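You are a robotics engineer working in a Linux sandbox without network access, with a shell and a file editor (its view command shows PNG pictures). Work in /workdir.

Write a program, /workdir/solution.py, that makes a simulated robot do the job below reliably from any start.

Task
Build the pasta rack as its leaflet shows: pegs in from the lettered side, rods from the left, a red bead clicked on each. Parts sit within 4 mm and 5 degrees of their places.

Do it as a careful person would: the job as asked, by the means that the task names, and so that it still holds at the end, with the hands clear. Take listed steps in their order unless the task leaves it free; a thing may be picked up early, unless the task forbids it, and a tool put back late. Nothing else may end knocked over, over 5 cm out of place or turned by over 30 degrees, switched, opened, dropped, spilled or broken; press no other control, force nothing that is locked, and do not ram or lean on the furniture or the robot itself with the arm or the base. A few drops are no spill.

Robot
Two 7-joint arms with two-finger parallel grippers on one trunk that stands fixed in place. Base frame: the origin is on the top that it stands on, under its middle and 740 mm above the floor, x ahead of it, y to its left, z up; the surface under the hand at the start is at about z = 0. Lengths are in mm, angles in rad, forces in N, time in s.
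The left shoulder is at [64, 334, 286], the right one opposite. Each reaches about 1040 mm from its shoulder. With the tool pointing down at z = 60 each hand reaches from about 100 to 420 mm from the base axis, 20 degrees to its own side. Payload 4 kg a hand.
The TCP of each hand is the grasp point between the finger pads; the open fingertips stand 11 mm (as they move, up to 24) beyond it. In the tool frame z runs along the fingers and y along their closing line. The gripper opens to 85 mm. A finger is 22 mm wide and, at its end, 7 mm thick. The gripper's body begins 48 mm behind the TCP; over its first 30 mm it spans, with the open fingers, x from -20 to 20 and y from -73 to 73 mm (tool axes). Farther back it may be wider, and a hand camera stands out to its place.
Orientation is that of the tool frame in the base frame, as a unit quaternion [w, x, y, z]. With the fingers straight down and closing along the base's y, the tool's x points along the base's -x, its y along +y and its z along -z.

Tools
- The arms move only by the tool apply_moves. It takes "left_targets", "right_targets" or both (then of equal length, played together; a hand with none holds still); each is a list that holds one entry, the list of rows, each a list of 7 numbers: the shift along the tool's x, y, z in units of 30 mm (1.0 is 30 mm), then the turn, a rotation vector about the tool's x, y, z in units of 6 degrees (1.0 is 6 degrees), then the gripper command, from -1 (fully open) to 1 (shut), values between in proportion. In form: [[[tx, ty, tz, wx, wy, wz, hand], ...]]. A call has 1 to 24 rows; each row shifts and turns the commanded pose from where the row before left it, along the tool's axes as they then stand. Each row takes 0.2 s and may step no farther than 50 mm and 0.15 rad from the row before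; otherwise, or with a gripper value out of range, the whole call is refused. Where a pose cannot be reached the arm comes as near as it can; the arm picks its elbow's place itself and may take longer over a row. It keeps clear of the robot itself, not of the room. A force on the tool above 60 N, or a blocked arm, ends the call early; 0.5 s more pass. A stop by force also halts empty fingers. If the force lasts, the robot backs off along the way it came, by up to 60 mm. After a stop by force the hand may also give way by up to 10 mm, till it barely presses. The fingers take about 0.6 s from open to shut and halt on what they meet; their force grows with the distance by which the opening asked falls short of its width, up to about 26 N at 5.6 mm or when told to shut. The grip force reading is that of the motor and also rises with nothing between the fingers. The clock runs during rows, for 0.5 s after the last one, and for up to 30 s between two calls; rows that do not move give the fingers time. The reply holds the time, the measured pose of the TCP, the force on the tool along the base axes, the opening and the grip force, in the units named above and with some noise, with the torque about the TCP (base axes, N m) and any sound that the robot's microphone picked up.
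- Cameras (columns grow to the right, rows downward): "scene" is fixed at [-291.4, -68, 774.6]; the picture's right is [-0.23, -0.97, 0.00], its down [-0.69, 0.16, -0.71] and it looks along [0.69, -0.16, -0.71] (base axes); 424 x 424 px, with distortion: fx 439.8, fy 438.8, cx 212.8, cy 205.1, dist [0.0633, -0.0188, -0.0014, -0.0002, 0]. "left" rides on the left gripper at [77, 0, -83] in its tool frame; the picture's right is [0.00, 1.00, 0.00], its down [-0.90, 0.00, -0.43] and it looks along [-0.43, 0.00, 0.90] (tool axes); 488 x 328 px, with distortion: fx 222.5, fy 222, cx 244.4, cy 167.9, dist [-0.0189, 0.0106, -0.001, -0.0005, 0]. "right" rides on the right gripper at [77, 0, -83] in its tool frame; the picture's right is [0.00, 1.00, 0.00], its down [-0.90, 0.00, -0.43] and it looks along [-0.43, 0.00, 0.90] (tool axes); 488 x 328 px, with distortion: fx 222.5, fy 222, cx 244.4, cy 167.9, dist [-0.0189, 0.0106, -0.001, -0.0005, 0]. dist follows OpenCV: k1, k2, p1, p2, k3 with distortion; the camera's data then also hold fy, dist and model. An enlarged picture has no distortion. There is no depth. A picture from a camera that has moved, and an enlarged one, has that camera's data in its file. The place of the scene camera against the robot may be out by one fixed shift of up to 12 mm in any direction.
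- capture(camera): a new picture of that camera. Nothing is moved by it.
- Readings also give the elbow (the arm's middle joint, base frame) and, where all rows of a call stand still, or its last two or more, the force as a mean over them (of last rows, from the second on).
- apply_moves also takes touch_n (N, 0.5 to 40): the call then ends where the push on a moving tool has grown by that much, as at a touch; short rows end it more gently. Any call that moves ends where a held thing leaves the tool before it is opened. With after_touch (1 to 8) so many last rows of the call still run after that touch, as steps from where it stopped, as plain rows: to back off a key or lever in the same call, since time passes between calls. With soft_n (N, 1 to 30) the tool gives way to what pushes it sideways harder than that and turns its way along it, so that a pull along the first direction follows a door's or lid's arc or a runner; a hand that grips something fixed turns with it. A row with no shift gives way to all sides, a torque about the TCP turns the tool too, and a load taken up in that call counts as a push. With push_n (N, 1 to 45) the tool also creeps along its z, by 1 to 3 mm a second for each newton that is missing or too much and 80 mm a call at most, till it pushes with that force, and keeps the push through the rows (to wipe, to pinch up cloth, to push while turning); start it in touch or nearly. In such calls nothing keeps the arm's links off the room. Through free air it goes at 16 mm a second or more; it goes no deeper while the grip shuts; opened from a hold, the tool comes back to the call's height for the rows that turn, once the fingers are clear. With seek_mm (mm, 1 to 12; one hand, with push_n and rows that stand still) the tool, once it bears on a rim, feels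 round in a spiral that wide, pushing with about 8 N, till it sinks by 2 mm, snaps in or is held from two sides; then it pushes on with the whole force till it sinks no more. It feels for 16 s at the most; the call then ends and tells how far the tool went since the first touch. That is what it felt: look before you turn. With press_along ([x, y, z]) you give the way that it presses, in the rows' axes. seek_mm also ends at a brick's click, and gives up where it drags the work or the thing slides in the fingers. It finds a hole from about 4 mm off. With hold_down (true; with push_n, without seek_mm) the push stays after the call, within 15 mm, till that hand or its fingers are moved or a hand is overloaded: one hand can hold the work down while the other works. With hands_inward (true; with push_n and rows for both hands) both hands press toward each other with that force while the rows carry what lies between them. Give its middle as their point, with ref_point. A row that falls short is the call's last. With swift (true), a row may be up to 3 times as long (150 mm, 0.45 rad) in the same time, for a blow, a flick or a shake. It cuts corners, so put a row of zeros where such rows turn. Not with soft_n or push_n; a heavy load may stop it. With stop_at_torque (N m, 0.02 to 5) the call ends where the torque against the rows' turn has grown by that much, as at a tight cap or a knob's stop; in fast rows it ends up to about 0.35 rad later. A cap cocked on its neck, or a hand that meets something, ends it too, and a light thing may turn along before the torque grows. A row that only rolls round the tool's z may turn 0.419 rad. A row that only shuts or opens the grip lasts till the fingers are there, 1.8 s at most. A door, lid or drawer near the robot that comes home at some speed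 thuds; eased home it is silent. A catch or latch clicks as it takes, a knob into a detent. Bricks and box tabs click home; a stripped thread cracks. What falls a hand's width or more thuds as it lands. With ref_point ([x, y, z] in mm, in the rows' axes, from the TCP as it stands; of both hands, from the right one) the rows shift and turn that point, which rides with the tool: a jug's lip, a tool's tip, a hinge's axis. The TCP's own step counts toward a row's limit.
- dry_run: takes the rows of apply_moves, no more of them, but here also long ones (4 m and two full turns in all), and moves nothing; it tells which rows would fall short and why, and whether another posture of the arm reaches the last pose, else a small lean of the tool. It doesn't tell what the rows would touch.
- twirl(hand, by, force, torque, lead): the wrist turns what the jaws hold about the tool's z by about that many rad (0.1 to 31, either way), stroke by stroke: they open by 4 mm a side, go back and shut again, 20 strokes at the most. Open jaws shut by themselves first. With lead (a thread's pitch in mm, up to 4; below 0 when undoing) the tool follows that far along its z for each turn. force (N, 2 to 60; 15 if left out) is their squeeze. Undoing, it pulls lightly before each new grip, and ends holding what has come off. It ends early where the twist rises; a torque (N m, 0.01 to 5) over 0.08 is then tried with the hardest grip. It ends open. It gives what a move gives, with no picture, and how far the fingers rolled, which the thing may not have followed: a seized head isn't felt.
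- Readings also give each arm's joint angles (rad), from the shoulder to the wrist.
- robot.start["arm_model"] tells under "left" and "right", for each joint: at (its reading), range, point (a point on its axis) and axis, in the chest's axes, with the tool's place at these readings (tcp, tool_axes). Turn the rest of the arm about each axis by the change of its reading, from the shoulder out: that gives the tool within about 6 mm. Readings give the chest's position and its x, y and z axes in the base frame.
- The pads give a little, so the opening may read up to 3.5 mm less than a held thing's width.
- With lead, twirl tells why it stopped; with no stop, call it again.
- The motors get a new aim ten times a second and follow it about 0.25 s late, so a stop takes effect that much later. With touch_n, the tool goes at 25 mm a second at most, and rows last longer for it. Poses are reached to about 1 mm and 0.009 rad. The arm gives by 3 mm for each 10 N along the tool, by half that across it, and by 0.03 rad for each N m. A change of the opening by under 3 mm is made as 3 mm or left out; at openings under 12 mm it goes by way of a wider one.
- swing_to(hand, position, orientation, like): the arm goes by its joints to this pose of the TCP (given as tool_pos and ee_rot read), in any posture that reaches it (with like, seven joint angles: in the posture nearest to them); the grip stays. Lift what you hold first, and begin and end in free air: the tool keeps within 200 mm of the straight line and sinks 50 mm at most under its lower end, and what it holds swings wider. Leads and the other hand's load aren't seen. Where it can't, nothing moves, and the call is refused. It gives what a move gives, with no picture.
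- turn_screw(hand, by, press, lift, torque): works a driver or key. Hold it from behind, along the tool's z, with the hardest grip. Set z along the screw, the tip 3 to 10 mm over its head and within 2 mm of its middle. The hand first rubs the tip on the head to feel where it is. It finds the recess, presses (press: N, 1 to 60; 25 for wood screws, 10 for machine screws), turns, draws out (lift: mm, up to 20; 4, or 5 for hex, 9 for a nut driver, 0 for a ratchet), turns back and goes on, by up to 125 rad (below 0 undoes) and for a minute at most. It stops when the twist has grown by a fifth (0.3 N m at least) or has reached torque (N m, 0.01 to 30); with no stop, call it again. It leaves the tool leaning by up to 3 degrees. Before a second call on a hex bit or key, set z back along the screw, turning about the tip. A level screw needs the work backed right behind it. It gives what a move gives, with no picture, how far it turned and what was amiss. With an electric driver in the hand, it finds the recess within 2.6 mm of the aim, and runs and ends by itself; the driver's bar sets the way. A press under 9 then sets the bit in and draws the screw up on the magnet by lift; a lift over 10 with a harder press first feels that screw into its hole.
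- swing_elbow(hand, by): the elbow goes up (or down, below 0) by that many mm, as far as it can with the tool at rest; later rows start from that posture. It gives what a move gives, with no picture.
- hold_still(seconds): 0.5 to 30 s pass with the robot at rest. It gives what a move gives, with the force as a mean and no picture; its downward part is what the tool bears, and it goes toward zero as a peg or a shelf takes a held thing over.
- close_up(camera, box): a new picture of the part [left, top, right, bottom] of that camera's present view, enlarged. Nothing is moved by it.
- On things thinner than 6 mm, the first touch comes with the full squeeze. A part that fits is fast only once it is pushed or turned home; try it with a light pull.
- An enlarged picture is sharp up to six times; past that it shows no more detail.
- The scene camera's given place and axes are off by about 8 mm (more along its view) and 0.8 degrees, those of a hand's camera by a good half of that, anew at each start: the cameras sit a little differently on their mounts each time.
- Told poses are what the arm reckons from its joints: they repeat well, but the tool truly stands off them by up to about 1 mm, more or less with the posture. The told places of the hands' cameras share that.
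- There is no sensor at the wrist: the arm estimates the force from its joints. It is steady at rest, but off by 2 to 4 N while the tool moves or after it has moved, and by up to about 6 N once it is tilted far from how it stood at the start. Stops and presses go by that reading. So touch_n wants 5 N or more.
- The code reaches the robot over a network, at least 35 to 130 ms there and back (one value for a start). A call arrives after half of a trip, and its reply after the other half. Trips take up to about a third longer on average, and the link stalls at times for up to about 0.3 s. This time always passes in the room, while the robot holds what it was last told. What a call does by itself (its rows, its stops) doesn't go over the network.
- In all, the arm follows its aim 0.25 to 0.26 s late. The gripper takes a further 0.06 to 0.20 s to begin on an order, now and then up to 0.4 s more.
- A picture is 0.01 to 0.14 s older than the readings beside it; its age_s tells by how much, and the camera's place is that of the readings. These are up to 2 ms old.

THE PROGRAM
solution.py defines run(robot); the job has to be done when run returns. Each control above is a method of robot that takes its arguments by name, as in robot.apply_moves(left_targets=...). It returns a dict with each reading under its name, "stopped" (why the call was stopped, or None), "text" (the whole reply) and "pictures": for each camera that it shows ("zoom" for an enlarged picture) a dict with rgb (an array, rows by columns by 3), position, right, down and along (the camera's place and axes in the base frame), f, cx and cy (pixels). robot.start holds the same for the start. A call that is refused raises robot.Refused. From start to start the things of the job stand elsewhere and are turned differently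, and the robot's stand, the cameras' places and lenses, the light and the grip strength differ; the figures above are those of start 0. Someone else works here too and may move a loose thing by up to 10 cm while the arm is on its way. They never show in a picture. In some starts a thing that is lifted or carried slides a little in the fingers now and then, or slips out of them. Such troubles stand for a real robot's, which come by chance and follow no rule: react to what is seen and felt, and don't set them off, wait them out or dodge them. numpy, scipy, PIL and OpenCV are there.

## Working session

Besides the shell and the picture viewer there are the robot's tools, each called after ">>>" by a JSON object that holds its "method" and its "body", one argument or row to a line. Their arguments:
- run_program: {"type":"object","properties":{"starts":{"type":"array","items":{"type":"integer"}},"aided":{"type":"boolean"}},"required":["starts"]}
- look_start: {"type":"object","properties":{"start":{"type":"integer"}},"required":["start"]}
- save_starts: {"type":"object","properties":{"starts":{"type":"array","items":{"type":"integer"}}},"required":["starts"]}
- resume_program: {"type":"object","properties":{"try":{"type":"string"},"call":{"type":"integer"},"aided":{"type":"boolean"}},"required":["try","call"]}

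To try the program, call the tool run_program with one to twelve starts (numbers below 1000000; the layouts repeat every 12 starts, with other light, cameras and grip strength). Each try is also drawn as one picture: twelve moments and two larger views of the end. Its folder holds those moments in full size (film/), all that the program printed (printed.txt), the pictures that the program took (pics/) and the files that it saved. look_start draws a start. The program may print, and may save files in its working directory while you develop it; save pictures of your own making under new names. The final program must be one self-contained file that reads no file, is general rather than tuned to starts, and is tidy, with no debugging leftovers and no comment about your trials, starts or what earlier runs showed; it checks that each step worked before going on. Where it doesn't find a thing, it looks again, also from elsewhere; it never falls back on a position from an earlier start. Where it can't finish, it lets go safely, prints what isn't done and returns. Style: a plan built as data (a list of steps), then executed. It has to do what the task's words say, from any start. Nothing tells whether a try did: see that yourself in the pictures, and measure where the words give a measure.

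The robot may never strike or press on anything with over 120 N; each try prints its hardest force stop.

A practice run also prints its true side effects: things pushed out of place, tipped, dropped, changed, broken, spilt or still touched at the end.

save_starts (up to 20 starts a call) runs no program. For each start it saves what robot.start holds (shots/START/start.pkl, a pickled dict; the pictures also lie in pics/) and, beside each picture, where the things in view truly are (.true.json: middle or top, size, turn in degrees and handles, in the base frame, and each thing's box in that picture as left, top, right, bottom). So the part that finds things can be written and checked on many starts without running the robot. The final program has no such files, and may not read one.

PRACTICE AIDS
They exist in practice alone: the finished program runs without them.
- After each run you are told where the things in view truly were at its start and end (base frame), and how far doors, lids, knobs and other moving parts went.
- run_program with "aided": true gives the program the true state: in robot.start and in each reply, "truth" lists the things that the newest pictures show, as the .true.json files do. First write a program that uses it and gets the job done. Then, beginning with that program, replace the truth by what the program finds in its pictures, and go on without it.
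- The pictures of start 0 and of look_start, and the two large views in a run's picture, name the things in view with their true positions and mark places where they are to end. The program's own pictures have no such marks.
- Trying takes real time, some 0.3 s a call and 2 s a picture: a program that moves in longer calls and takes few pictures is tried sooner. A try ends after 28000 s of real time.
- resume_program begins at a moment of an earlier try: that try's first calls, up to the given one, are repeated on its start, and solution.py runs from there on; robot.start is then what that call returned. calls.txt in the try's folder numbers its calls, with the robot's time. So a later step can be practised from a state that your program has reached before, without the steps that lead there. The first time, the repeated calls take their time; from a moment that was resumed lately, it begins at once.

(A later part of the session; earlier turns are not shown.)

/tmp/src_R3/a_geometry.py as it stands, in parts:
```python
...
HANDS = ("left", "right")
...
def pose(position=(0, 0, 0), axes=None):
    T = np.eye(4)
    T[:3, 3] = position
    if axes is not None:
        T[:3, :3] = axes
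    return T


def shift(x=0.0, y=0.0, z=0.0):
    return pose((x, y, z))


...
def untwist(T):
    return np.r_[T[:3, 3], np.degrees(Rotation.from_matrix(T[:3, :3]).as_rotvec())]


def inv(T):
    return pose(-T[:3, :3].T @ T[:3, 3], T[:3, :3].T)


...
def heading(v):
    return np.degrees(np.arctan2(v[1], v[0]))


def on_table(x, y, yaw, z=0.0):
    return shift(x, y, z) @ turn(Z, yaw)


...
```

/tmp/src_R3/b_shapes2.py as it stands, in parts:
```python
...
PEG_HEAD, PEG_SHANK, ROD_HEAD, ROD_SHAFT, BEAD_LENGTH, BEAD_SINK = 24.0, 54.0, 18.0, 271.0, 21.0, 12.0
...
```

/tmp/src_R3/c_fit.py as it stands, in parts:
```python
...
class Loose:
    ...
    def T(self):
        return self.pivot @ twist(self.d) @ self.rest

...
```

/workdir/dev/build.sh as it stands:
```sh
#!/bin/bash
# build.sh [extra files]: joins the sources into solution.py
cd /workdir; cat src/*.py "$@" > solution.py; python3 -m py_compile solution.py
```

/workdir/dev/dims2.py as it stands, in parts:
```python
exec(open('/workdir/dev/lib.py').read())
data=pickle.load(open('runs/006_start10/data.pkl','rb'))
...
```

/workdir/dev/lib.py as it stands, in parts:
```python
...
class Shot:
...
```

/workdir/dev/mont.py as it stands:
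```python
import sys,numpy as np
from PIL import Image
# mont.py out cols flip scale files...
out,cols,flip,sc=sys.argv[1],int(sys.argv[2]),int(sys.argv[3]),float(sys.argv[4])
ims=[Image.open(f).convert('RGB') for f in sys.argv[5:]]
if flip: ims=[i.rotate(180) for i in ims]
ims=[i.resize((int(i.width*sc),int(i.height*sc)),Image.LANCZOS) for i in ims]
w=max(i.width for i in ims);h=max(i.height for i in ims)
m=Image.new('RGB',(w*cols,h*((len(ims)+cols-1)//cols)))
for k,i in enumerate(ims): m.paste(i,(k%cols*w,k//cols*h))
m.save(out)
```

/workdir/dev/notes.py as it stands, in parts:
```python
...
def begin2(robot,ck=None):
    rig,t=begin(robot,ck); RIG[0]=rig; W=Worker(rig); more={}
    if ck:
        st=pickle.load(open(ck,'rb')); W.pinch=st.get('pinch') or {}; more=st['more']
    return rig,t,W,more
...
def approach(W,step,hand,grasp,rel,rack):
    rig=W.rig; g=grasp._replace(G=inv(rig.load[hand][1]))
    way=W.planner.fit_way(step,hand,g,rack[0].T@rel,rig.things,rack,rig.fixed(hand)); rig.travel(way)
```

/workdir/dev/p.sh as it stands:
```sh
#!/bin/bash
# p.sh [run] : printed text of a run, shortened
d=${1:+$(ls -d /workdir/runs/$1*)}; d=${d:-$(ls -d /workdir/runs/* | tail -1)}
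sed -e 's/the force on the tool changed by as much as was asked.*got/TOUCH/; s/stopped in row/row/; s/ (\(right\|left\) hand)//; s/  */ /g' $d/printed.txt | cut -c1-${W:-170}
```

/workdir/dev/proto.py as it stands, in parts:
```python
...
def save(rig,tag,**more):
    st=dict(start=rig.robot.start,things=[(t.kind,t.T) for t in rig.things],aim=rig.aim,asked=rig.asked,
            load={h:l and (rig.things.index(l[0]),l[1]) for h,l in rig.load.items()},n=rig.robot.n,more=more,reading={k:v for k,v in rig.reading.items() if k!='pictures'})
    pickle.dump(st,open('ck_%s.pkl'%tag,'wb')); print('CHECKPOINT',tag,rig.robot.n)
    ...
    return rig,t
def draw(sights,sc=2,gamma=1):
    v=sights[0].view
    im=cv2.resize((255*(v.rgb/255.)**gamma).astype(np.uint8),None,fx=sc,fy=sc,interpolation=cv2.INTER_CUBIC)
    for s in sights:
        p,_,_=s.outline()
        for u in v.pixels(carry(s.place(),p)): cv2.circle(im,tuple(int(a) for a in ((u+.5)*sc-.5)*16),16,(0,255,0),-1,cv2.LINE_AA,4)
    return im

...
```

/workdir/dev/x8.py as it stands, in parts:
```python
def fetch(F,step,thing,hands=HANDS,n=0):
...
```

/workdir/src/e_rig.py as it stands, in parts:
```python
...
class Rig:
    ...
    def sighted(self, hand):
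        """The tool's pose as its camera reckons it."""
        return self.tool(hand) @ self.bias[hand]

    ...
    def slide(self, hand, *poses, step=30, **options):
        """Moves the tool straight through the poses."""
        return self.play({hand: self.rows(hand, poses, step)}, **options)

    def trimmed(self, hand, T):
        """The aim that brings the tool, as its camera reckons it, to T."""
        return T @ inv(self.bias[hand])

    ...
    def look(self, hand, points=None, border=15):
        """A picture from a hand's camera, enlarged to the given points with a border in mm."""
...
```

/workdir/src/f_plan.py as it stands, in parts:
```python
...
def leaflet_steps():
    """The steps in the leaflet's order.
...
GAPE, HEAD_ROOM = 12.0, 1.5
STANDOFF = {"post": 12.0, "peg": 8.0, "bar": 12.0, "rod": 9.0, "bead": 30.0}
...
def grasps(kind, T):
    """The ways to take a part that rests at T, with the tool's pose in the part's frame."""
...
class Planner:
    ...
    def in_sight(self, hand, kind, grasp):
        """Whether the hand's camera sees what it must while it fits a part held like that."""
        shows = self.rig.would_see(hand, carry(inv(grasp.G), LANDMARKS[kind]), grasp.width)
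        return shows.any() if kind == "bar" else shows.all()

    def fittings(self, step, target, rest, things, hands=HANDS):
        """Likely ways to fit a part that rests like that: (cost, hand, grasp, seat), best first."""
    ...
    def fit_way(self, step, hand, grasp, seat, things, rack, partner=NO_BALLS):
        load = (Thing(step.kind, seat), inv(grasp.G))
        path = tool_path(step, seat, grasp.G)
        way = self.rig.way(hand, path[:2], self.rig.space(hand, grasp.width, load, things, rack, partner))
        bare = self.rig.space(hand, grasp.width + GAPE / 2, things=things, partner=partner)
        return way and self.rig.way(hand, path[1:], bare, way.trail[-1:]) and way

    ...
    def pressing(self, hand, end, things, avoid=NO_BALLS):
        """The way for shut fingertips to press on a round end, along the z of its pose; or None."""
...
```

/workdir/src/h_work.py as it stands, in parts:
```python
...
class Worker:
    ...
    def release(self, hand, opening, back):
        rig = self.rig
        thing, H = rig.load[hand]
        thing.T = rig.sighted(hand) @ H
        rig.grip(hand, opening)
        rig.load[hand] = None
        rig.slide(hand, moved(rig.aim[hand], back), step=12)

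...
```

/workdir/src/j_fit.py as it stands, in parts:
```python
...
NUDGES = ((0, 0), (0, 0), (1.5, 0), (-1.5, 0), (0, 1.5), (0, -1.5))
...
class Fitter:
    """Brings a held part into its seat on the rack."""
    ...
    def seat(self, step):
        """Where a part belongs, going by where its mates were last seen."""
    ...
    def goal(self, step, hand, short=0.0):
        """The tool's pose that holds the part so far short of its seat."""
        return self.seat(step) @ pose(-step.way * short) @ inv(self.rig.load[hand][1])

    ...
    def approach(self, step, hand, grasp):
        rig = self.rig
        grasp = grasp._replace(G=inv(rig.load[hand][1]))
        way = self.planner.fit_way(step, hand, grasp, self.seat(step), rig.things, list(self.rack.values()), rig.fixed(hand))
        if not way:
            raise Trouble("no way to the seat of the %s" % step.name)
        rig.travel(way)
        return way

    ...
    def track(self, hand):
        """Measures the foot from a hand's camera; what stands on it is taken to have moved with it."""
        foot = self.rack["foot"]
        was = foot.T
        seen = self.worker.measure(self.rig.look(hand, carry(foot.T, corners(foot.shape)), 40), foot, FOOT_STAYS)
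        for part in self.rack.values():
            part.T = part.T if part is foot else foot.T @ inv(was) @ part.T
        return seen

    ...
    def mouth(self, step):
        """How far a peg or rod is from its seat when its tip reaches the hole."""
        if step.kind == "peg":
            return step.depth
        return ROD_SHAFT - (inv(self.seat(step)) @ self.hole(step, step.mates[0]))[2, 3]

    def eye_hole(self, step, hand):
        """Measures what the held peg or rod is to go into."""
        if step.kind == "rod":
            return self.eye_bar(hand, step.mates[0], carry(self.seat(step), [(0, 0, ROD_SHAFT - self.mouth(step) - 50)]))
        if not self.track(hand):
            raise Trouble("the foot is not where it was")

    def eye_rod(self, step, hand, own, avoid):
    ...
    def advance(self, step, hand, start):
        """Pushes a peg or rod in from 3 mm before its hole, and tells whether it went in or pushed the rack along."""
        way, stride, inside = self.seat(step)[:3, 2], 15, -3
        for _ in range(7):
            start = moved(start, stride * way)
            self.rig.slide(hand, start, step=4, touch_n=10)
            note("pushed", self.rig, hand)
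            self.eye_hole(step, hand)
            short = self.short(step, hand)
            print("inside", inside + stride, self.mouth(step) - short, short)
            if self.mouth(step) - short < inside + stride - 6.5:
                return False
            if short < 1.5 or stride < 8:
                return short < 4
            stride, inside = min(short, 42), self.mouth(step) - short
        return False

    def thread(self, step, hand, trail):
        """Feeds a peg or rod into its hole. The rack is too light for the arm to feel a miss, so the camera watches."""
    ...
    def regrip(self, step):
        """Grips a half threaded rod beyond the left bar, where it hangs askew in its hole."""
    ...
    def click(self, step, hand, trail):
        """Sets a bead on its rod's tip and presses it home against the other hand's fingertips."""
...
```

```bash
cd /workdir && W=150 dev/p.sh 027 | grep -v pushed | head -120; cat runs/027*/calls.txt | tail -3
```

```text
direct rod 1 left 55 [ 10.55 -8.85 113.93] [-0.44 0.37 0.82] [ 0.63 -0.53 0.57]
#126 measure rod sup 0.99 0.98 n 130 [ 0.29 0.71 0. 0. 0. -0.43] [0.19 1.5 0. 0. 0. 0.16] 
#129 grip t=197.9 pos [256.5 404.8 32.3] F [ 1.5 -0.6 2.1] M [0.59, 0.01, -0.07] open 9.6 45.2 | None | []
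#131 lifted t=200.4 pos [257.2 404.7 102.4] F [ 2.3 -0.8 0. ] M [0.26, 0.22, -0.08] open 9.6 45.1 | None | []
#132 held rod sup 0.88 0.49 n 48 [ 0.01 -0.04 -0.01 0.12 0.01 -0.08] [0.92 0.4 1.2 0.33 0.41 0.44] 
#134 refused left [-0.78 0.49 0.37 2.05 1.98 -1.03 0.61] -> [-0.98 0.42 -0.1 1.87 1. -0.05 1.22] [437.2 571.2 174.4] [477.76 822.78 268.04]
#136 refused left [-0.87 0.46 0.14 1.96 1.5 -0.54 0.92] -> [-1.03 0.4 -0.22 1.82 0.75 0.2 1.38] [505.9 735.9 230.3] [453.48 818.04 264.59]
#143 measure bar sup 1.00 0.99 n 86 [-0.85 0.43 -0.54 0.2 -0.29 0.48] [1.14 0.38 0.6 0.35 0.47 0.7 ] 
#143 held rod sup 0.94 0.89 n 46 [ 0.02 -0.07 -0. 0.06 0.01 -0.04] [0.83 0.4 1.2 0.33 0.38 0.44] 
#148 measure bar sup 0.99 0.96 n 95 [-0.48 0.84 -0.43 0.11 -0.25 0.43] [1.05 0.39 0.59 0.35 0.46 0.66] 
inside 12 12.067588159136491 109.93241184086348
#150 measure bar sup 1.00 0.99 n 101 [-0.64 0.51 -0.44 0.13 -0.24 0.54] [0.87 0.39 0.61 0.37 0.44 0.58] 
inside 54.06758815913649 54.42687616650689 67.57312383349309
#152 measure bar sup 1.00 1.00 n 112 [-0.72 0.62 -0.37 0.09 -0.3 0.61] [0.65 0.41 0.62 0.4 0.4 0.46] 
inside 96.42687616650689 95.95298646168344 26.04701353831662
#154 measure bar sup 0.99 0.98 n 106 [-0.81 0.7 -0.33 0.08 -0.24 0.81] [0.51 0.49 0.63 0.42 0.39 0.43] 
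inside 122.00000000000006 120.97677075097128 1.0232292490287165
#160 measure rod sup 0.99 0.98 n 59 [ 0. 0.1 -0.25 1.35 0. 0. ] [0. 0.44 0.47 0.4 0. 0. ] 
#163 grip t=244.3 pos [201.1 141.7 280.5] F [ 0.4 -1.4 1.4] M [0.26, 0.19, 0.05] open 9.6 44.7 | None | []
feed left 35
#165 measure bar sup 0.97 0.95 n 249 [ 1.11 -0.03 -0.03 -0.01 -0.13 1.49] [0.25 0.21 0.37 0.39 0.33 0.28] 
#165 held rod sup 0.97 0.95 n 35 [ 0.12 -0.18 0.01 0.09 0.01 -0.1 ] [0.47 0.33 1.19 0.46 0.49 0.44] 
#171 measure bar sup 0.96 0.71 n 213 [ 1.01 0.15 -0.18 0.03 -0.13 1.58] [0.25 0.26 0.47 0.47 0.36 0.26] 
inside 12 12.158344435245198 25.831718538862816
#173 measure bar sup 0.99 0.98 n 138 [ 0.77 -0.31 -0.05 0.11 -0.08 1.94] [0.27 0.35 0.63 0.53 0.41 0.21] 
inside 37.990062974108014 37.44926256250528 0.2268914272572431
at seat [-1.39 1.17 -0.23 0.29 0.21 -0.01]
CHECKPOINT rod0 175
direct rod 2 left 55 [ 12.94 -4.71 113.93] [-0.54 0.2 0.82] [ 0.77 -0.28 0.57]
#180 measure rod sup 0.99 0.98 n 128 [-0.15 1.44 -0. 0. 0. -0.36] [0.19 1.48 0. 0. 0. 0.17] 
#183 grip t=272.1 pos [302.2 405.6 33.3] F [-0.8 0.7 3.5] M [0.2, -0.07, 0.29] open 9.6 44.8 | None | []
#185 lifted t=274.5 pos [302.2 405. 103.5] F [-0.3 -0.7 0.5] M [0.27, 0.01, 0.1] open 9.6 44.6 | None | []
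#186 held rod sup 0.99 0.99 n 47 [-0.41 -0.03 0.03 0.01 -0.15 -0. ] [0.83 0.4 1.2 0.33 0.38 0.43] 
#189 measure bar sup 1.00 1.00 n 199 [ 0.09 -4.09 -0.46 -0.04 -0.38 1.78] [0.56 0.25 0.35 0.25 0.43 0.39] 
#189 held rod sup 0.90 0.77 n 71 [-0.37 -0.11 0.02 -0.01 -0.14 0.02] [0.86 0.29 1.2 0.33 0.39 0.43] 
#192 measure bar sup 0.99 0.92 n 213 [ 0.5 -4.15 -0.48 -0.04 -0.32 1.82] [0.48 0.27 0.31 0.24 0.4 0.35] 
inside 12 12.163739953482207 109.83626004651785
#194 measure bar sup 0.99 0.98 n 240 [ 0.44 -4.56 -0.52 -0.05 -0.33 1.78] [0.38 0.28 0.31 0.28 0.35 0.34] 
inside 54.16373995348221 53.58178473333963 68.4182152666604
#196 measure bar sup 0.98 0.96 n 230 [ 0.65 -4.25 -0.49 -0.15 -0.26 1.83] [0.33 0.31 0.38 0.33 0.34 0.3 ] 
inside 95.58178473333963 95.70896969801436 26.29103030198567
#198 measure bar sup 0.98 0.89 n 211 [ 3.96 -4.43 -0.15 0.16 0.39 1.86] [0.27 0.36 0.4 0.36 0.35 0.26] 
inside 122.00000000000003 118.12229939345683 3.877700606543172
#200 measure bar sup 0.98 0.90 n 209 [ 4.01 -4.14 -0.24 0.01 0.45 1.94] [0.25 0.36 0.41 0.36 0.35 0.25] 
inside 122.0 121.97367634371824 0.026323656281761032
#206 measure rod sup 0.93 0.91 n 59 [ 0. -0.1 -1.5 -0.02 0. 0. ] [0. 0.44 0.62 0.39 0. 0. ] 
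#209 grip t=302.7 pos [239.7 134.1 280.2] F [ 1. -0.5 1.7] M [0.33, 0.18, -0.15] open 10.0 44.7 | None | []
feed left 42
#211 measure bar sup 0.97 0.96 n 309 [ 1.35 -0.14 -0.39 0.02 -0.21 2.1 ] [0.22 0.27 0.28 0.26 0.33 0.2 ] 
#211 held rod sup 0.96 0.94 n 33 [ 0.26 -0.01 0.05 -0.01 0.03 0.02] [0.53 0.36 1.18 0.45 0.49 0.46] 
#217 measure bar sup 0.97 0.94 n 276 [ 5.37 0.4 0.21 -0.91 1.04 2.49] [0.2 0.34 0.31 0.32 0.33 0.2 ] 
inside 12 8.007682433447485 31.15169116763707
#219 measure bar sup 0.96 0.73 n 251 [ 5.51 -0.09 0.33 -0.97 0.68 2.47] [0.16 0.45 0.41 0.43 0.34 0.16] 
inside 39.15937360108455 38.080902580721926 0.9677931770803809
at seat [ 0.11 -0.07 -0.97 0.01 -0.3 0.03]
CHECKPOINT rod1 221
direct rod 3 left 55 [ 12.94 -4.71 113.93] [-0.54 0.2 0.82] [ 0.77 -0.28 0.57]
#226 measure rod sup 0.99 0.98 n 129 [-0.3 1.1 -0. 0. 0. -0.45] [0.18 1.46 0. 0. 0. 0.15] 
#229 grip t=330.4 pos [347.9 405. 32.2] F [-1.8 0. 1. ] M [0.16, -0.05, 0.25] open 9.6 44.0 | None | []
#231 lifted t=333.1 pos [347.5 405.3 102.7] F [-2. -0.1 -0.9] M [0.12, -0.15, 0.28] open 9.6 45.1 | None | []
#232 held rod sup 0.91 0.80 n 47 [ 0.46 -0.09 -0.03 0.1 0.17 -0.06] [0.84 0.39 1.2 0.33 0.39 0.44] 
#235 measure bar sup 0.98 0.93 n 226 [ 1.22 -7.52 -0.48 -0.12 -0.4 2.32] [0.55 0.26 0.33 0.25 0.39 0.39] 
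#235 held rod sup 0.87 0.73 n 71 [ 0.46 -0.14 -0.04 0.05 0.17 -0.02] [0.86 0.29 1.2 0.33 0.39 0.43] 
#241 measure bar sup 0.99 0.97 n 241 [ 1.36 -7.19 -0.37 -0.1 -0.41 1.55] [0.48 0.29 0.3 0.25 0.38 0.37] 
inside 12 12.307245799333515 109.69275420066646
#243 measure bar sup 0.98 0.93 n 270 [ 4.8 -7.07 -0.59 -0.08 0.33 1.56] [0.37 0.31 0.28 0.24 0.36 0.31] 
inside 54.307245799333515 50.56125927857485 71.43874072142515
#245 measure bar sup 0.96 0.78 n 266 [ 5.43 -7.22 -0.1 0.19 0.3 1.68] [0.29 0.35 0.29 0.25 0.35 0.24] WIDE
inside 92.56125927857485 91.26867162496126 30.731328375038714
#247 measure bar sup 0.96 0.77 n 246 [ 5.1 -7.45 -0.03 0.04 0.3 1.75] [0.23 0.43 0.34 0.29 0.37 0.2 ] WIDE
inside 121.99999999999997 123.41121403635931 -1.4112140363593113
#254 measure rod sup 0.95 0.91 n 59 [ 0. 0.27 -2.13 0.11 0. -0. ] [0. 0.46 0.56 0.39 0. 0. ] 
#257 grip t=366.6 pos [281.4 131.6 280.6] F [-1.8 -0.7 1.9] M [0.32, -0.02, 0.26] open 10.0 44.4 | None | []
feed left 42
#259 measure bar sup 0.96 0.95 n 300 [ 1.45 -0.3 -0.15 -0.06 -0.28 1.67] [0.2 0.43 0.25 0.29 0.35 0.22] 
#259 held rod sup 0.93 0.90 n 33 [ 0.12 -0.11 0.02 0.06 0.01 -0.05] [0.57 0.36 1.18 0.46 0.49 0.47] 
#263 measure bar sup 0.97 0.94 n 294 [ 5.01 -0.24 0.04 -0.07 0.41 1.6 ] [0.18 0.5 0.25 0.31 0.34 0.21] 
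inside 12 7.86848922232835 33.11528018955016
#265 measure bar sup 0.97 0.91 n 280 [5.92 0.03 0.17 0.06 0.56 1.8 ] [0.12 0.62 0.26 0.37 0.35 0.14] 
inside 40.98376941187851 40.92607578808739 -0.866474286925893
at seat [-0.23 -0.07 0.87 -0.11 -0.14 -0.05]
CHECKPOINT rod2 267
Traceback (most recent call last):
 File "solution.py", line 1898, in run
 st=S[k]; hand,g=fetch(F,st,th)
 ~~~~~^^^^^^^^^
 File "solution.py", line 1859, in fetch
 pick,T,grasp,spot=P.staging(step,F.seat(step),thing,rack,[site(foot.T)],hands); print('staging',pick.hand,grasp.tilt,untwist(spot))
 ^^^^^^^^^^^^^^^^^
TypeError: cannot unpack non-iterable NoneType object
256 377.6 s capture
257 378.8 s apply_moves
258 380.4 s apply_moves
```

View /workdir/runs/027_start10/film.png

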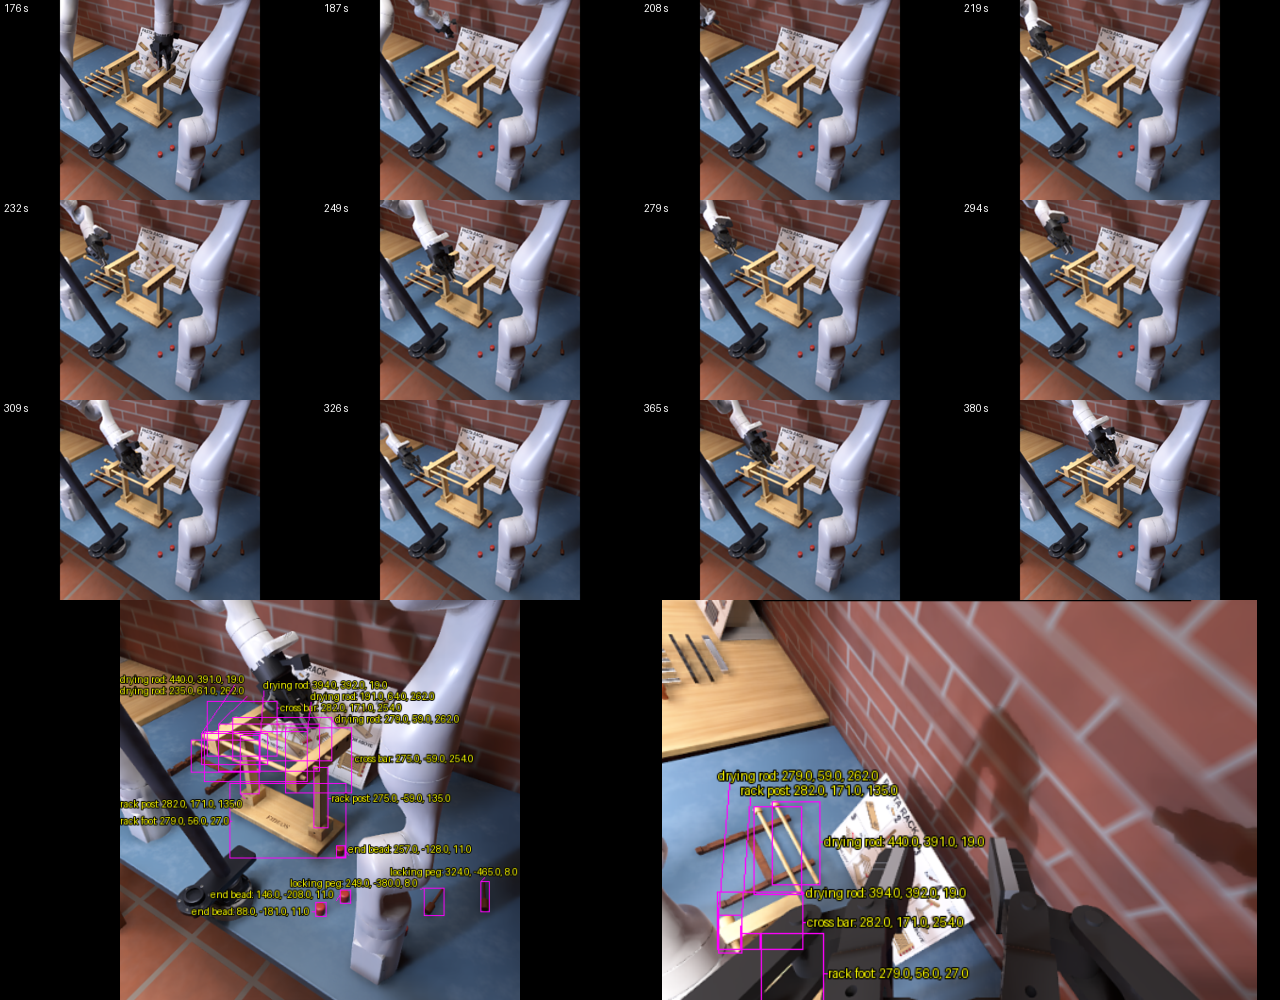

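```bash
cd /workdir && cat > /tmp/a.py <<'E'
exec(open('/workdir/dev/lib.py').read()); exec(open('/workdir/dev/proto.py').read().replace('def draw','def draw2')); exec(open('/workdir/dev/notes.py').read())
rig,t,W,more=begin2(Shot(10),'/workdir/runs/027_start10/ck_rod2.pkl'); F=Fitter(W); F.rack={n:t[i] for n,i in more['rack'].items()}; S=leaflet_steps(); P=W.planner
print([(g.tilt,g.G[:3,3].round(),g.G[:3,0].round(2),bool(P.in_sight('right','bead',g))) for g in grasps('bead',t[14].T)])
rack=list(F.rack.values())
for k in (16,17,18):
    st=S[k]; th=t[14]; others=[x for x in t if x is not th]
    f=P.fittings(st,F.seat(st),th.T,others); print(k,len(f))
    for c,h,g,s in f[:14]:
        w=P.fit_way(st,h,g,s,others,rack); print('  ',round(c,2),h,g.tilt,(s@g.G)[:3,2],(s@g.G)[:3,0],w and w.cost)
    for h in HANDS:
        w=P.pressing(h,F.rack[st.mates[0]].T@shift(z=-ROD_HEAD),t); print('press',h,w and (w.cost,w.poses[1][:3,2]))
E
python3 /tmp/a.py
```

```text
[(0, array([ 0.,  0., 27.]), array([-1.,  0.,  0.]), True), (0, array([ 0.,  0., 27.]), array([ 1., -0.,  0.]), True), (15, array([ 4.,  0., 29.]), array([-0.97,  0.  ,  0.26]), True), (15, array([ 4.,  0., 29.]), array([ 0.97, -0.  , -0.26]), True), (15, array([-4.,  0., 29.]), array([-0.97,  0.  , -0.26]), True), (15, array([-4.,  0., 29.]), array([ 0.97, -0.  ,  0.26]), True), (27, array([ 8.,  0., 29.]), array([-0.89,  0.  ,  0.45]), True), (27, array([ 8.,  0., 29.]), array([ 0.89, -0.  , -0.45]), True), (27, array([-8.,  0., 29.]), array([-0.89,  0.  , -0.45]), True), (27, array([-8.,  0., 29.]), array([ 0.89, -0.  ,  0.45]), True), (38, array([ 8.,  0., 28.]), array([-0.79,  0.  ,  0.62]), True), (38, array([ 8.,  0., 28.]), array([ 0.79,  0.  , -0.62]), True), (38, array([-8.,  0., 28.]), array([-0.79,  0.  ,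 -0.62]), True), (38, array([-8.,  0., 28.]), array([0.79, 0.  , 0.62]), True), (47, array([ 9.,  0., 27.]), array([-0.68,  0.  ,  0.73]), True), (47, array([ 9.,  0., 27.]), array([ 0.68, -0.  , -0.73]), True), (47, array([-9.,  0., 27.]), array([-0.68,  0.  , -0.73]), True), (47, array([-9.,  0., 27.]), array([ 0.68, -0.  ,  0.73]), True), (55, array([10.,  0., 26.]), array([-0.57,  0.  ,  0.82]), True), (55, array([10.,  0., 26.]), array([ 0.57,  0.  , -0.82]), True), (55, array([-10.,   0.,  26.]), array([-0.57,  0.  , -0.82]), True), (55, array([-10.,   0.,  26.]), array([0.57, 0.  , 0.82]), True)]
16 0
press left (np.float64(3.851290854014429), array([-0.56, -0.54, -0.62]))
press right None
17 108
   2.8 right 38 [-0.49  0.81 -0.31] [-0.71 -0.58 -0.39] 2.9977448580459374
   2.8 right 38 [-0.49  0.81 -0.31] [0.71 0.58 0.39] 2.9005888425021107
   2.8 right 38 [-0.49  0.81 -0.31] [0.71 0.58 0.39] 2.9005888425021222
   2.8 right 38 [-0.49  0.81 -0.31] [-0.71 -0.58 -0.39] 2.9977448580459223
   2.81 right 38 [-0.57  0.82 -0.11] [-0.81 -0.58 -0.14] 2.988309685984973
   2.81 right 38 [-0.57  0.82 -0.11] [0.81 0.58 0.14] 2.791725012778051
   2.81 right 38 [-0.57  0.82 -0.11] [0.81 0.58 0.14] 2.7917250127780577
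   2.81 right 38 [-0.57  0.82 -0.11] [-0.81 -0.58 -0.14] 2.9883096859849685
   2.82 right 27 [-0.4   0.91 -0.08] [-0.9  -0.41 -0.15] 3.627904098564587
   2.82 right 27 [-0.4   0.91 -0.08] [0.9  0.41 0.15] 3.4999291951357194
   2.82 right 27 [-0.4   0.91 -0.08] [0.9  0.41 0.15] 3.499929195135704
   2.82 right 27 [-0.4   0.91 -0.08] [-0.9  -0.41 -0.15] 3.6279040985646303
   2.86 right 27 [-0.4   0.91  0.08] [ 0.9   0.41 -0.16] 3.618612465122673
   2.86 right 27 [-0.4   0.91  0.08] [-0.9  -0.41  0.16] 3.8120764708209576
press left (np.float64(3.7864333287292533), array([-0.45, -0.75, -0.49]))
press right None
18 148
   2.08 right 27 [-0.42  0.91 -0.08] [-0.89 -0.42 -0.16] 2.6598906871616026
   2.08 right 27 [-0.42  0.91 -0.08] [0.89 0.42 0.16] 2.4614371534301744
   2.08 right 27 [-0.42  0.91 -0.08] [0.89 0.42 0.16] 2.461437153430137
   2.08 right 27 [-0.42  0.91 -0.08] [-0.89 -0.42 -0.16] 2.659890687161601
   2.09 right 27 [-0.36  0.9  -0.23] [-0.79 -0.43 -0.45] 2.802825870705262
   2.09 right 27 [-0.36  0.9  -0.23] [0.79 0.43 0.45] 2.7478220771122994
   2.09 right 27 [-0.36  0.9  -0.23] [0.79 0.43 0.45] 2.747822077112252
   2.09 right 27 [-0.36  0.9  -0.23] [-0.79 -0.43 -0.45] 2.8028258707052895
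   2.14 right 27 [-0.42  0.91  0.08] [-0.89 -0.42  0.15] 3.005993214024665
   2.14 right 27 [-0.42  0.91  0.08] [ 0.89  0.42 -0.15] 2.7331714636070026
   2.14 right 27 [-0.42  0.91  0.08] [ 0.89  0.42 -0.15] 2.73317146360697
   2.14 right 27 [-0.42  0.91  0.08] [-0.89 -0.42  0.15] 3.0059932140246803
   2.21 right 15 [-0.22  0.97 -0.04] [-0.96 -0.22 -0.17] 3.462033923819421
   2.21 right 15 [-0.22  0.97 -0.04] [0.96 0.22 0.17] 3.350215930858317
press left (np.float64(3.6946354558907095), array([-0.44, -0.75, -0.49]))
press right None
```

```bash
cd /workdir && cat > dev/x15.py <<'E'
def run(robot):
    rig,t,W,more=begin2(robot,'/workdir/runs/027_start10/ck_rod2.pkl'); F=Fitter(W); F.rack={n:t[i] for n,i in more['rack'].items()}; S=leaflet_steps()
    t[0].T=on_table(279,56,-92.1)
    for k,th in ((18,t[14]),(17,t[13])):
        st=S[k]; hand,g=fetch(F,st,th)
        way=F.approach(st,hand,g); rig.busy={hand}
        F.click(st,hand,way.trail); rig.busy=set()
        W.release(hand,g.width+GAPE/2,-45*rig.aim[hand][:3,2]); F.rack[st.name]=th
        rig.look(hand)
        save(rig,'bead%d'%k,W,rack={n:t.index(x) for n,x in F.rack.items()})
E
dev/build.sh dev/proto.py dev/notes.py dev/x8.py dev/x15.py
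```

```text
(no output)
```

>>> {"method": "resume_program", "body": {
  "try": "027_start10",
  "call": 258
}}

```text
start 10: the program crashed; ended at 412 s after 18 calls; force stops 0; side effects: pr bead2 is still touched; picture: runs/028_start10/film.png
truly, at the start (base frame, mm): rack foot middle [283.0, 58.0, 27.0], turned -94.0 degrees; rack post middle [521.0, -237.0, 9.0], turned 92.0 degrees; cross bar middle [393.0, -183.0, 22.0], turned 2.0 degrees; locking peg middle [249.0, -380.0, 8.0], turned -95.0 degrees; rack post middle [460.0, -289.0, 9.0], turned 92.0 degrees; cross bar middle [334.0, -255.0, 22.0], turned -6.0 degrees; locking peg middle [324.0, -465.0, 8.0], turned -72.0 degrees; drying rod middle [257.0, 393.0, 19.0], turned 0.0 degrees; drying rod middle [303.0, 392.0, 19.0], turned 0.0 degrees; drying rod middle [349.0, 392.0, 19.0], turned 0.0 degrees; drying rod middle [395.0, 392.0, 19.0], turned 0.0 degrees; drying rod middle [441.0, 392.0, 19.0], turned 0.0 degrees; end bead middle [257.0, -128.0, 11.0], turned -57.0 degrees; end bead middle [88.0, -181.0, 11.0], turned -26.0 degrees; end bead middle [146.0, -208.0, 11.0], turned -114.0 degrees; end bead middle [142.0, -350.0, 11.0], turned -123.0 degrees
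truly, at the end (base frame, mm): rack foot middle [289.0, 15.0, 27.0], turned -98.0 degrees; rack post middle [304.0, 129.0, 135.0], turned 82.0 degrees; cross bar middle [274.0, -99.0, 254.0], turned -98.0 degrees; locking peg middle [249.0, -380.0, 8.0], turned -95.0 degrees; rack post middle [274.0, -99.0, 135.0], turned -98.0 degrees; cross bar middle [304.0, 129.0, 254.0], turned -98.0 degrees; locking peg middle [324.0, -465.0, 8.0], turned -72.0 degrees; drying rod middle [208.0, 86.0, 259.0], turned 159.0 degrees; drying rod middle [248.0, 47.0, 262.0], turned 173.0 degrees; drying rod middle [343.0, 252.0, 18.0], turned -138.0 degrees; drying rod middle [394.0, 392.0, 19.0], turned 0.0 degrees; drying rod middle [440.0, 391.0, 19.0], turned 0.0 degrees; end bead middle [252.0, -158.0, 11.0], turned -53.0 degrees; end bead middle [88.0, -181.0, 11.0], turned -26.0 degrees; end bead middle [272.0, -151.0, 263.0], turned -2.0 degrees; end bead middle [133.0, -302.0, 11.0], turned 43.0 degrees
direct bead 3 right 47 [ 7.07 -5.93 27.23] [-0.56  0.47 -0.68] [ 0.52 -0.44 -0.73]
#272 measure bead sup 0.99 0.99 n 81 [ 0.92 -0.7   0.    0.    0.    0.  ] [0.46 0.18 0.   0.   0.   3.  ] 
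#275 grip t=393.9 pos [ 154.9 -208.2   27.5] F [ 2.6  1.8 -1.5] M [-0.14, 0.31, 0.26] open 21.6 44.2 | None | []
#277 lifted t=396.4 pos [ 154.3 -208.5   98. ] F [ 2.2  0.5 -2.5] M [0.02, 0.39, 0.02] open 21.6 44.9 | None | []
#278 held bead sup 0.98 0.95 n 43 [ 0.14  0.22  0.26 -0.03  0.    0.04] [0.55 0.31 0.84 0.49 0.49 0.49] 
#285 measure bar sup 0.49 0.13 n 202 [ 9.39  4.05 -0.12  0.5   0.   -5.2 ] [1.03 1.21 0.64 0.48 0.59 0.75] WIDE
Traceback (most recent call last):
  File "solution.py", line 1889, in run
    F.click(st,hand,way.trail); rig.busy=set()
    ~~~~~~~^^^^^^^^^^^^^^^^^^^
  File "solution.py", line 1708, in click
    self.eye_rod_end(step, helper, "left cross bar")
    ~~~~~~~~~~~~~~~~^^^^^^^^^^^^^^^^^^^^^^^^^^^^^^^^
  File "solution.py", line 1693, in eye_rod_end
    view, rod = self.eye_bar(hand, name), self.rack[step.mates[0]]
                ~~~~~~~~~~~~^^^^^^^^^^^^
  File "solution.py", line 1588, in eye_bar
    raise Trouble("the %s is not where it was" % name)
<run_path>.Trouble: the left cross bar is not where it was
```

```bash
cd /workdir/runs/028_start10 && ls . pics film; tail -22 calls.txt;  python3 ../../dev/mont.py /tmp/m.png 2 0 0.7 ov_272_measure_bead.png ov_278_held_bead.png ov_285_measure_bar.png
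```

```text
.:
calls.txt
film
film.png
ov_272_measure_bead.png
ov_278_held_bead.png
ov_285_measure_bar.png
pics
printed.txt
solution.py

film:
00_176s.png
01_187s.png
02_208s.png
03_219s.png
04_244s.png
05_258s.png
06_287s.png
07_307s.png
08_343s.png
09_361s.png
10_404s.png
11_412s.png

pics:
306_zoom.json
306_zoom.png
312_zoom.json
312_zoom.png
320_zoom.json
320_zoom.png
255 376.7 s apply_moves
256 376.9 s capture
257 378.2 s apply_moves
258 379.8 s apply_moves
259 382.4 s apply_moves
260 385.3 s swing_to
261 387.8 s swing_to
262 388.9 s hold_still
263 389.1 s close_up
264 390.2 s apply_moves
265 392.9 s apply_moves
266 393.9 s apply_moves
267 394.9 s apply_moves
268 396.4 s apply_moves
269 396.5 s close_up
270 400.1 s swing_to
271 403.6 s swing_to
272 404.8 s apply_moves
273 408.2 s swing_to
274 410.4 s swing_to
275 411.5 s hold_still
276 411.6 s close_up
```

View /workdir/runs/028_start10/film.png

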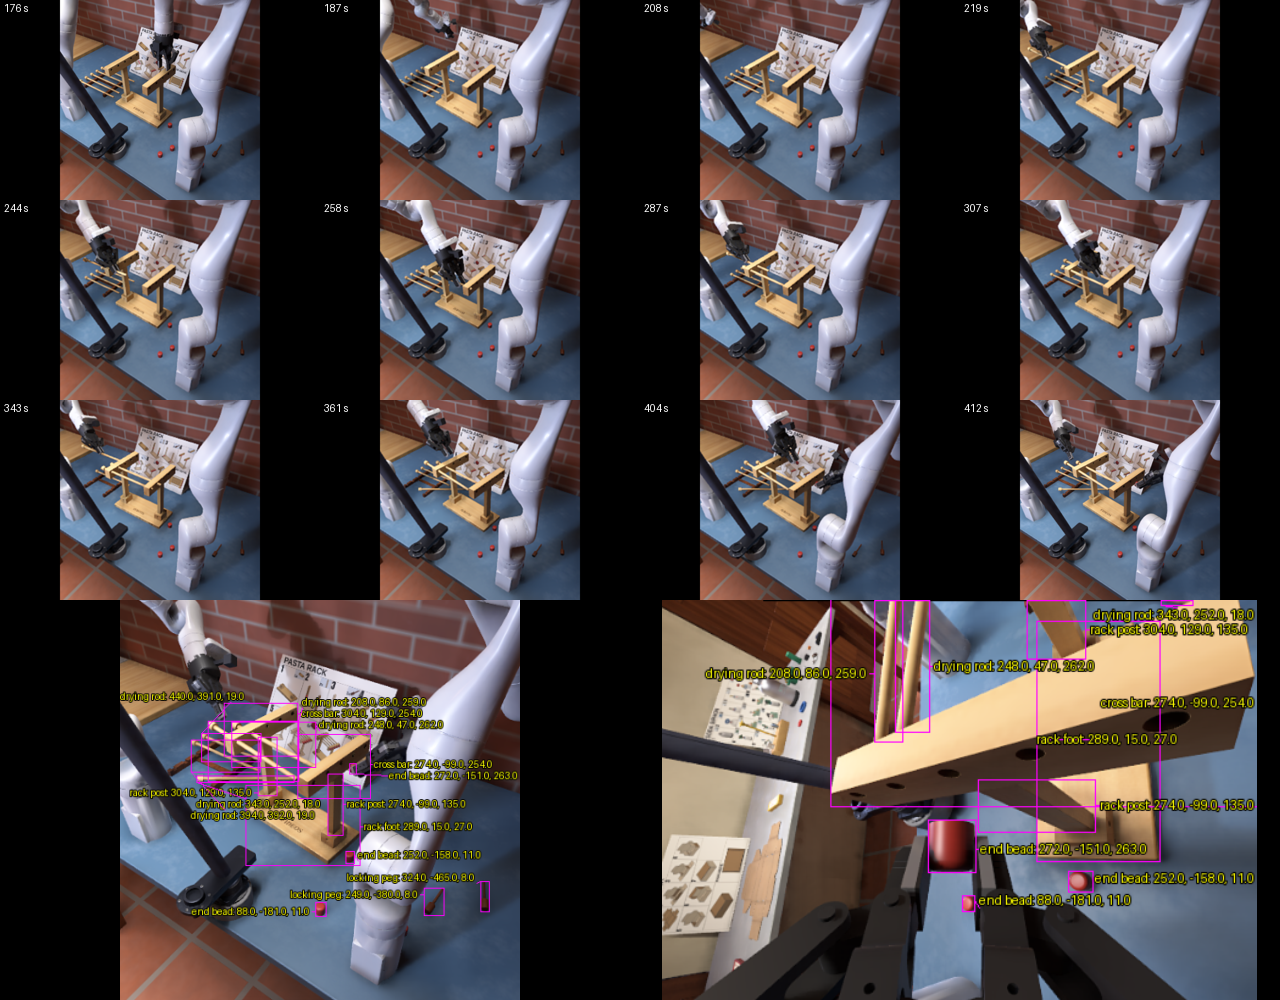

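```bash
cd /workdir && python3 - <<'E'
def sub(f,a,b,n=1):
    s=open(f).read(); assert s.count(a)>=1,(f,a); open(f,'w').write(s.replace(a,b,n))
f='src/j_fit.py'
sub(f,'''        rig = self.rig
        for attempt, nudge in enumerate(NUDGES):
            rig.slide(hand, rig.trimmed(hand, self.goal(step, hand, self.mouth(step) + STANDOFF[step.kind])), step=6, touch_n=10)
''','''        rig = self.rig
        for attempt, nudge in enumerate(NUDGES):
            if step.action == "thread" or attempt:
                self.track(hand)
            rig.slide(hand, rig.trimmed(hand, self.goal(step, hand, self.mouth(step) + STANDOFF[step.kind])), step=6, touch_n=10)
''')
sub(f,'''            self.track(hand)
            self.eye_hole(step, hand)
        raise''','''            self.eye_hole(step, hand)
        raise''')
sub(f,'''        for part in self.rack.values():
            part.T = part.T if part is foot else foot.T @ inv(was) @ part.T
''','''        for name, part in self.rack.items():
            followed = foot.T @ inv(was) @ part.T
            strays = [np.linalg.norm(T[:3, 3] - (foot.T @ self.seats.get(name, pose()))[:3, 3]) for T in (followed, part.T)]
            part.T = followed if part is not foot and strays[0] < strays[1] + 1 else part.T
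''')
E
cat > dev/x14.py <<'E'
def run(robot):
    rig,t,W,more=begin2(robot,'/workdir/runs/022_start10/ck_done5.pkl'); F=Fitter(W); F.rack={n:t[i] for n,i in more['rack'].items()}; S=leaflet_steps()
    t[0].T=on_table(*t[0].T[:2,3],heading(t[0].T[:3,0]))
    for n in (2,3):
        st=S[6+2*n]; th=t[7+n]; hand,g=fetch(F,st,th)
        way=F.approach(st,hand,g); rig.busy={hand}
        F.thread(st,hand,way.trail); rig.busy=set()
        W.release(hand,g.width+GAPE,55*Z); F.rack[st.name]=th
        st=S[7+2*n]; way,g=F.regrip(st); hand=way.hand; print('feed',hand,g.tilt); rig.busy={hand}
        F.thread(st,hand,way.trail); rig.busy=set()
        print('at seat',untwist(inv(F.seat(st))@rig.sighted(hand)@rig.load[hand][1]))
        W.release(hand,g.width+GAPE,55*Z)
        save(rig,'rod%d'%n,W,rack={n:t.index(x) for n,x in F.rack.items()})
    for k,th in ((18,t[14]),(19,t[13])):
        st=S[k]; hand,g=fetch(F,st,th)
        way=F.approach(st,hand,g); rig.busy={hand}
        F.click(st,hand,way.trail); rig.busy=set()
        W.release(hand,g.width+GAPE/2,-45*rig.aim[hand][:3,2]); F.rack[st.name]=th
        rig.look(hand)
        save(rig,'bead%d'%k,W,rack={n:t.index(x) for n,x in F.rack.items()})
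E
dev/build.sh dev/proto.py dev/notes.py dev/x8.py dev/x14.py
```

```text
(no output)
```

>>> {"method": "resume_program", "body": {
  "try": "022_start10",
  "call": 110
}}

```text
start 10: the program crashed; ended at 302 s after 93 calls; force stops 0; side effects: none; picture: runs/029_start10/film.png
truly, at the start (base frame, mm): rack foot middle [283.0, 58.0, 27.0], turned -94.0 degrees; rack post middle [521.0, -237.0, 9.0], turned 92.0 degrees; cross bar middle [393.0, -183.0, 22.0], turned 2.0 degrees; locking peg middle [249.0, -380.0, 8.0], turned -95.0 degrees; rack post middle [460.0, -289.0, 9.0], turned 92.0 degrees; cross bar middle [334.0, -255.0, 22.0], turned -6.0 degrees; locking peg middle [324.0, -465.0, 8.0], turned -72.0 degrees; drying rod middle [257.0, 393.0, 19.0], turned 0.0 degrees; drying rod middle [303.0, 392.0, 19.0], turned 0.0 degrees; drying rod middle [349.0, 392.0, 19.0], turned 0.0 degrees; drying rod middle [395.0, 392.0, 19.0], turned 0.0 degrees; drying rod middle [441.0, 392.0, 19.0], turned 0.0 degrees; end bead middle [257.0, -128.0, 11.0], turned -57.0 degrees; end bead middle [88.0, -181.0, 11.0], turned -26.0 degrees; end bead middle [146.0, -208.0, 11.0], turned -114.0 degrees; end bead middle [142.0, -350.0, 11.0], turned -123.0 degrees
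truly, at the end (base frame, mm): rack foot middle [286.0, 56.0, 27.0], turned -95.0 degrees; rack post middle [296.0, 171.0, 135.0], turned 85.0 degrees; cross bar middle [275.0, -58.0, 254.0], turned -95.0 degrees; locking peg middle [249.0, -380.0, 8.0], turned -95.0 degrees; rack post middle [275.0, -58.0, 135.0], turned -95.0 degrees; cross bar middle [296.0, 171.0, 254.0], turned -96.0 degrees; locking peg middle [324.0, -465.0, 8.0], turned -72.0 degrees; drying rod middle [256.0, 393.0, 19.0], turned 0.0 degrees; drying rod middle [302.0, 392.0, 19.0], turned 0.0 degrees; drying rod middle [286.0, 65.0, 262.0], turned 175.0 degrees; drying rod middle [330.0, 61.0, 262.0], turned -5.0 degrees; drying rod middle [440.0, 391.0, 19.0], turned 0.0 degrees; end bead middle [257.0, -128.0, 11.0], turned -57.0 degrees; end bead middle [88.0, -181.0, 11.0], turned -26.0 degrees; end bead middle [146.0, -208.0, 11.0], turned -114.0 degrees; end bead middle [133.0, -302.0, 11.0], turned 43.0 degrees
13 [-0.14  0.18 -0.16 -0.04 -0.36 -0.68] [0.28 0.34 0.24 0.25 0.34 0.3 ] 
inside 51.27659752741158 54.05891275216267 67.94108724783739
#189 pushed t=274.9 pos [340.5 243.3 276. ] F [0.3 0.3 1.1] M [0.06, 0.15, 0.06] open 9.6 44.9 | None | []
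#190 measure bar sup 0.99 0.98 n 282 [-0.07  0.44 -0.13 -0.1  -0.37 -0.73] [0.21 0.39 0.27 0.3  0.33 0.24] 
inside 96.05891275216267 95.88315261706131 26.116847382938687
#191 pushed t=277.1 pos [338.9 217.6 276.8] F [ 0.1 -0.1  0.8] M [0.27, 0.26, 0.03] open 9.6 44.7 | None | []
#192 measure bar sup 0.99 0.95 n 240 [-0.18  0.36 -0.07 -0.05 -0.27 -0.71] [0.19 0.47 0.33 0.38 0.35 0.21] 
inside 122.0 121.92754576926227 0.07245423073773338
#196 astray left [-0.21  0.   -0.25  1.97  2.46 -1.27 -1.29] -> [ 0.04 -0.01  0.01  1.98  2.46 -1.27 -1.29] [333.  132.  336.2] [332.91 132.4  336.28]
#198 measure rod sup 0.93 0.88 n 61 [ 0.   -0.24  1.05  0.32 -0.   -0.  ] [0.   0.42 0.65 0.38 0.   0.  ] 
#201 grip t=289.1 pos [332.4 130.9 280.9] F [-1.1  0.9  1.7] M [0.22, 0.03, 0.3] open 9.6 45.1 | None | []
feed left 35
#203 measure bar sup 0.96 0.93 n 282 [ 1.31  0.99 -0.04  0.03 -0.23 -1.03] [0.21 0.32 0.32 0.32 0.32 0.2 ] 
#203 held rod sup 0.93 0.89 n 35 [-0.12  0.03 -0.01 -0.02 -0.01  0.02] [0.5  0.35 1.19 0.47 0.49 0.45] 
#205 pushed t=296.4 pos [324.6   9.5 279.3] F [-1.5  0.2  1.9] M [0.29, -0.09, 0.13] open 9.6 44.2 | None | []
#206 measure bar sup 0.99 0.97 n 256 [ 5.31  0.66  0.12  0.47  0.62 -1.53] [0.19 0.43 0.36 0.38 0.33 0.2 ] 
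inside 12 7.791614991929208 27.08251208610929
#207 pushed t=298.7 pos [322.7 -17.6 279.9] F [-0.5 -0.9  1.9] M [0.39, 0.16, -0.1] open 9.6 44.5 | None | []
#208 measure bar sup 0.96 0.92 n 218 [ 5.35  1.76  0.5   0.77  0.78 -1.86] [0.18 0.56 0.52 0.46 0.34 0.15] 
inside 34.8741270780385 34.401353269470604 0.16865541747523594
at seat [ 0.22 -0.83 -0.17 -0.33 -0.27 -0.04]
CHECKPOINT rod3 210
Traceback (most recent call last):
  File "solution.py", line 1900, in run
    st=S[k]; hand,g=fetch(F,st,th)
                    ~~~~~^^^^^^^^^
  File "solution.py", line 1862, in fetch
    pick,T,grasp,spot=P.staging(step,F.seat(step),thing,rack,[site(foot.T)],hands); print('staging',pick.hand,grasp.tilt,untwist(spot))
    ^^^^^^^^^^^^^^^^^
TypeError: cannot unpack non-iterable NoneType object
```

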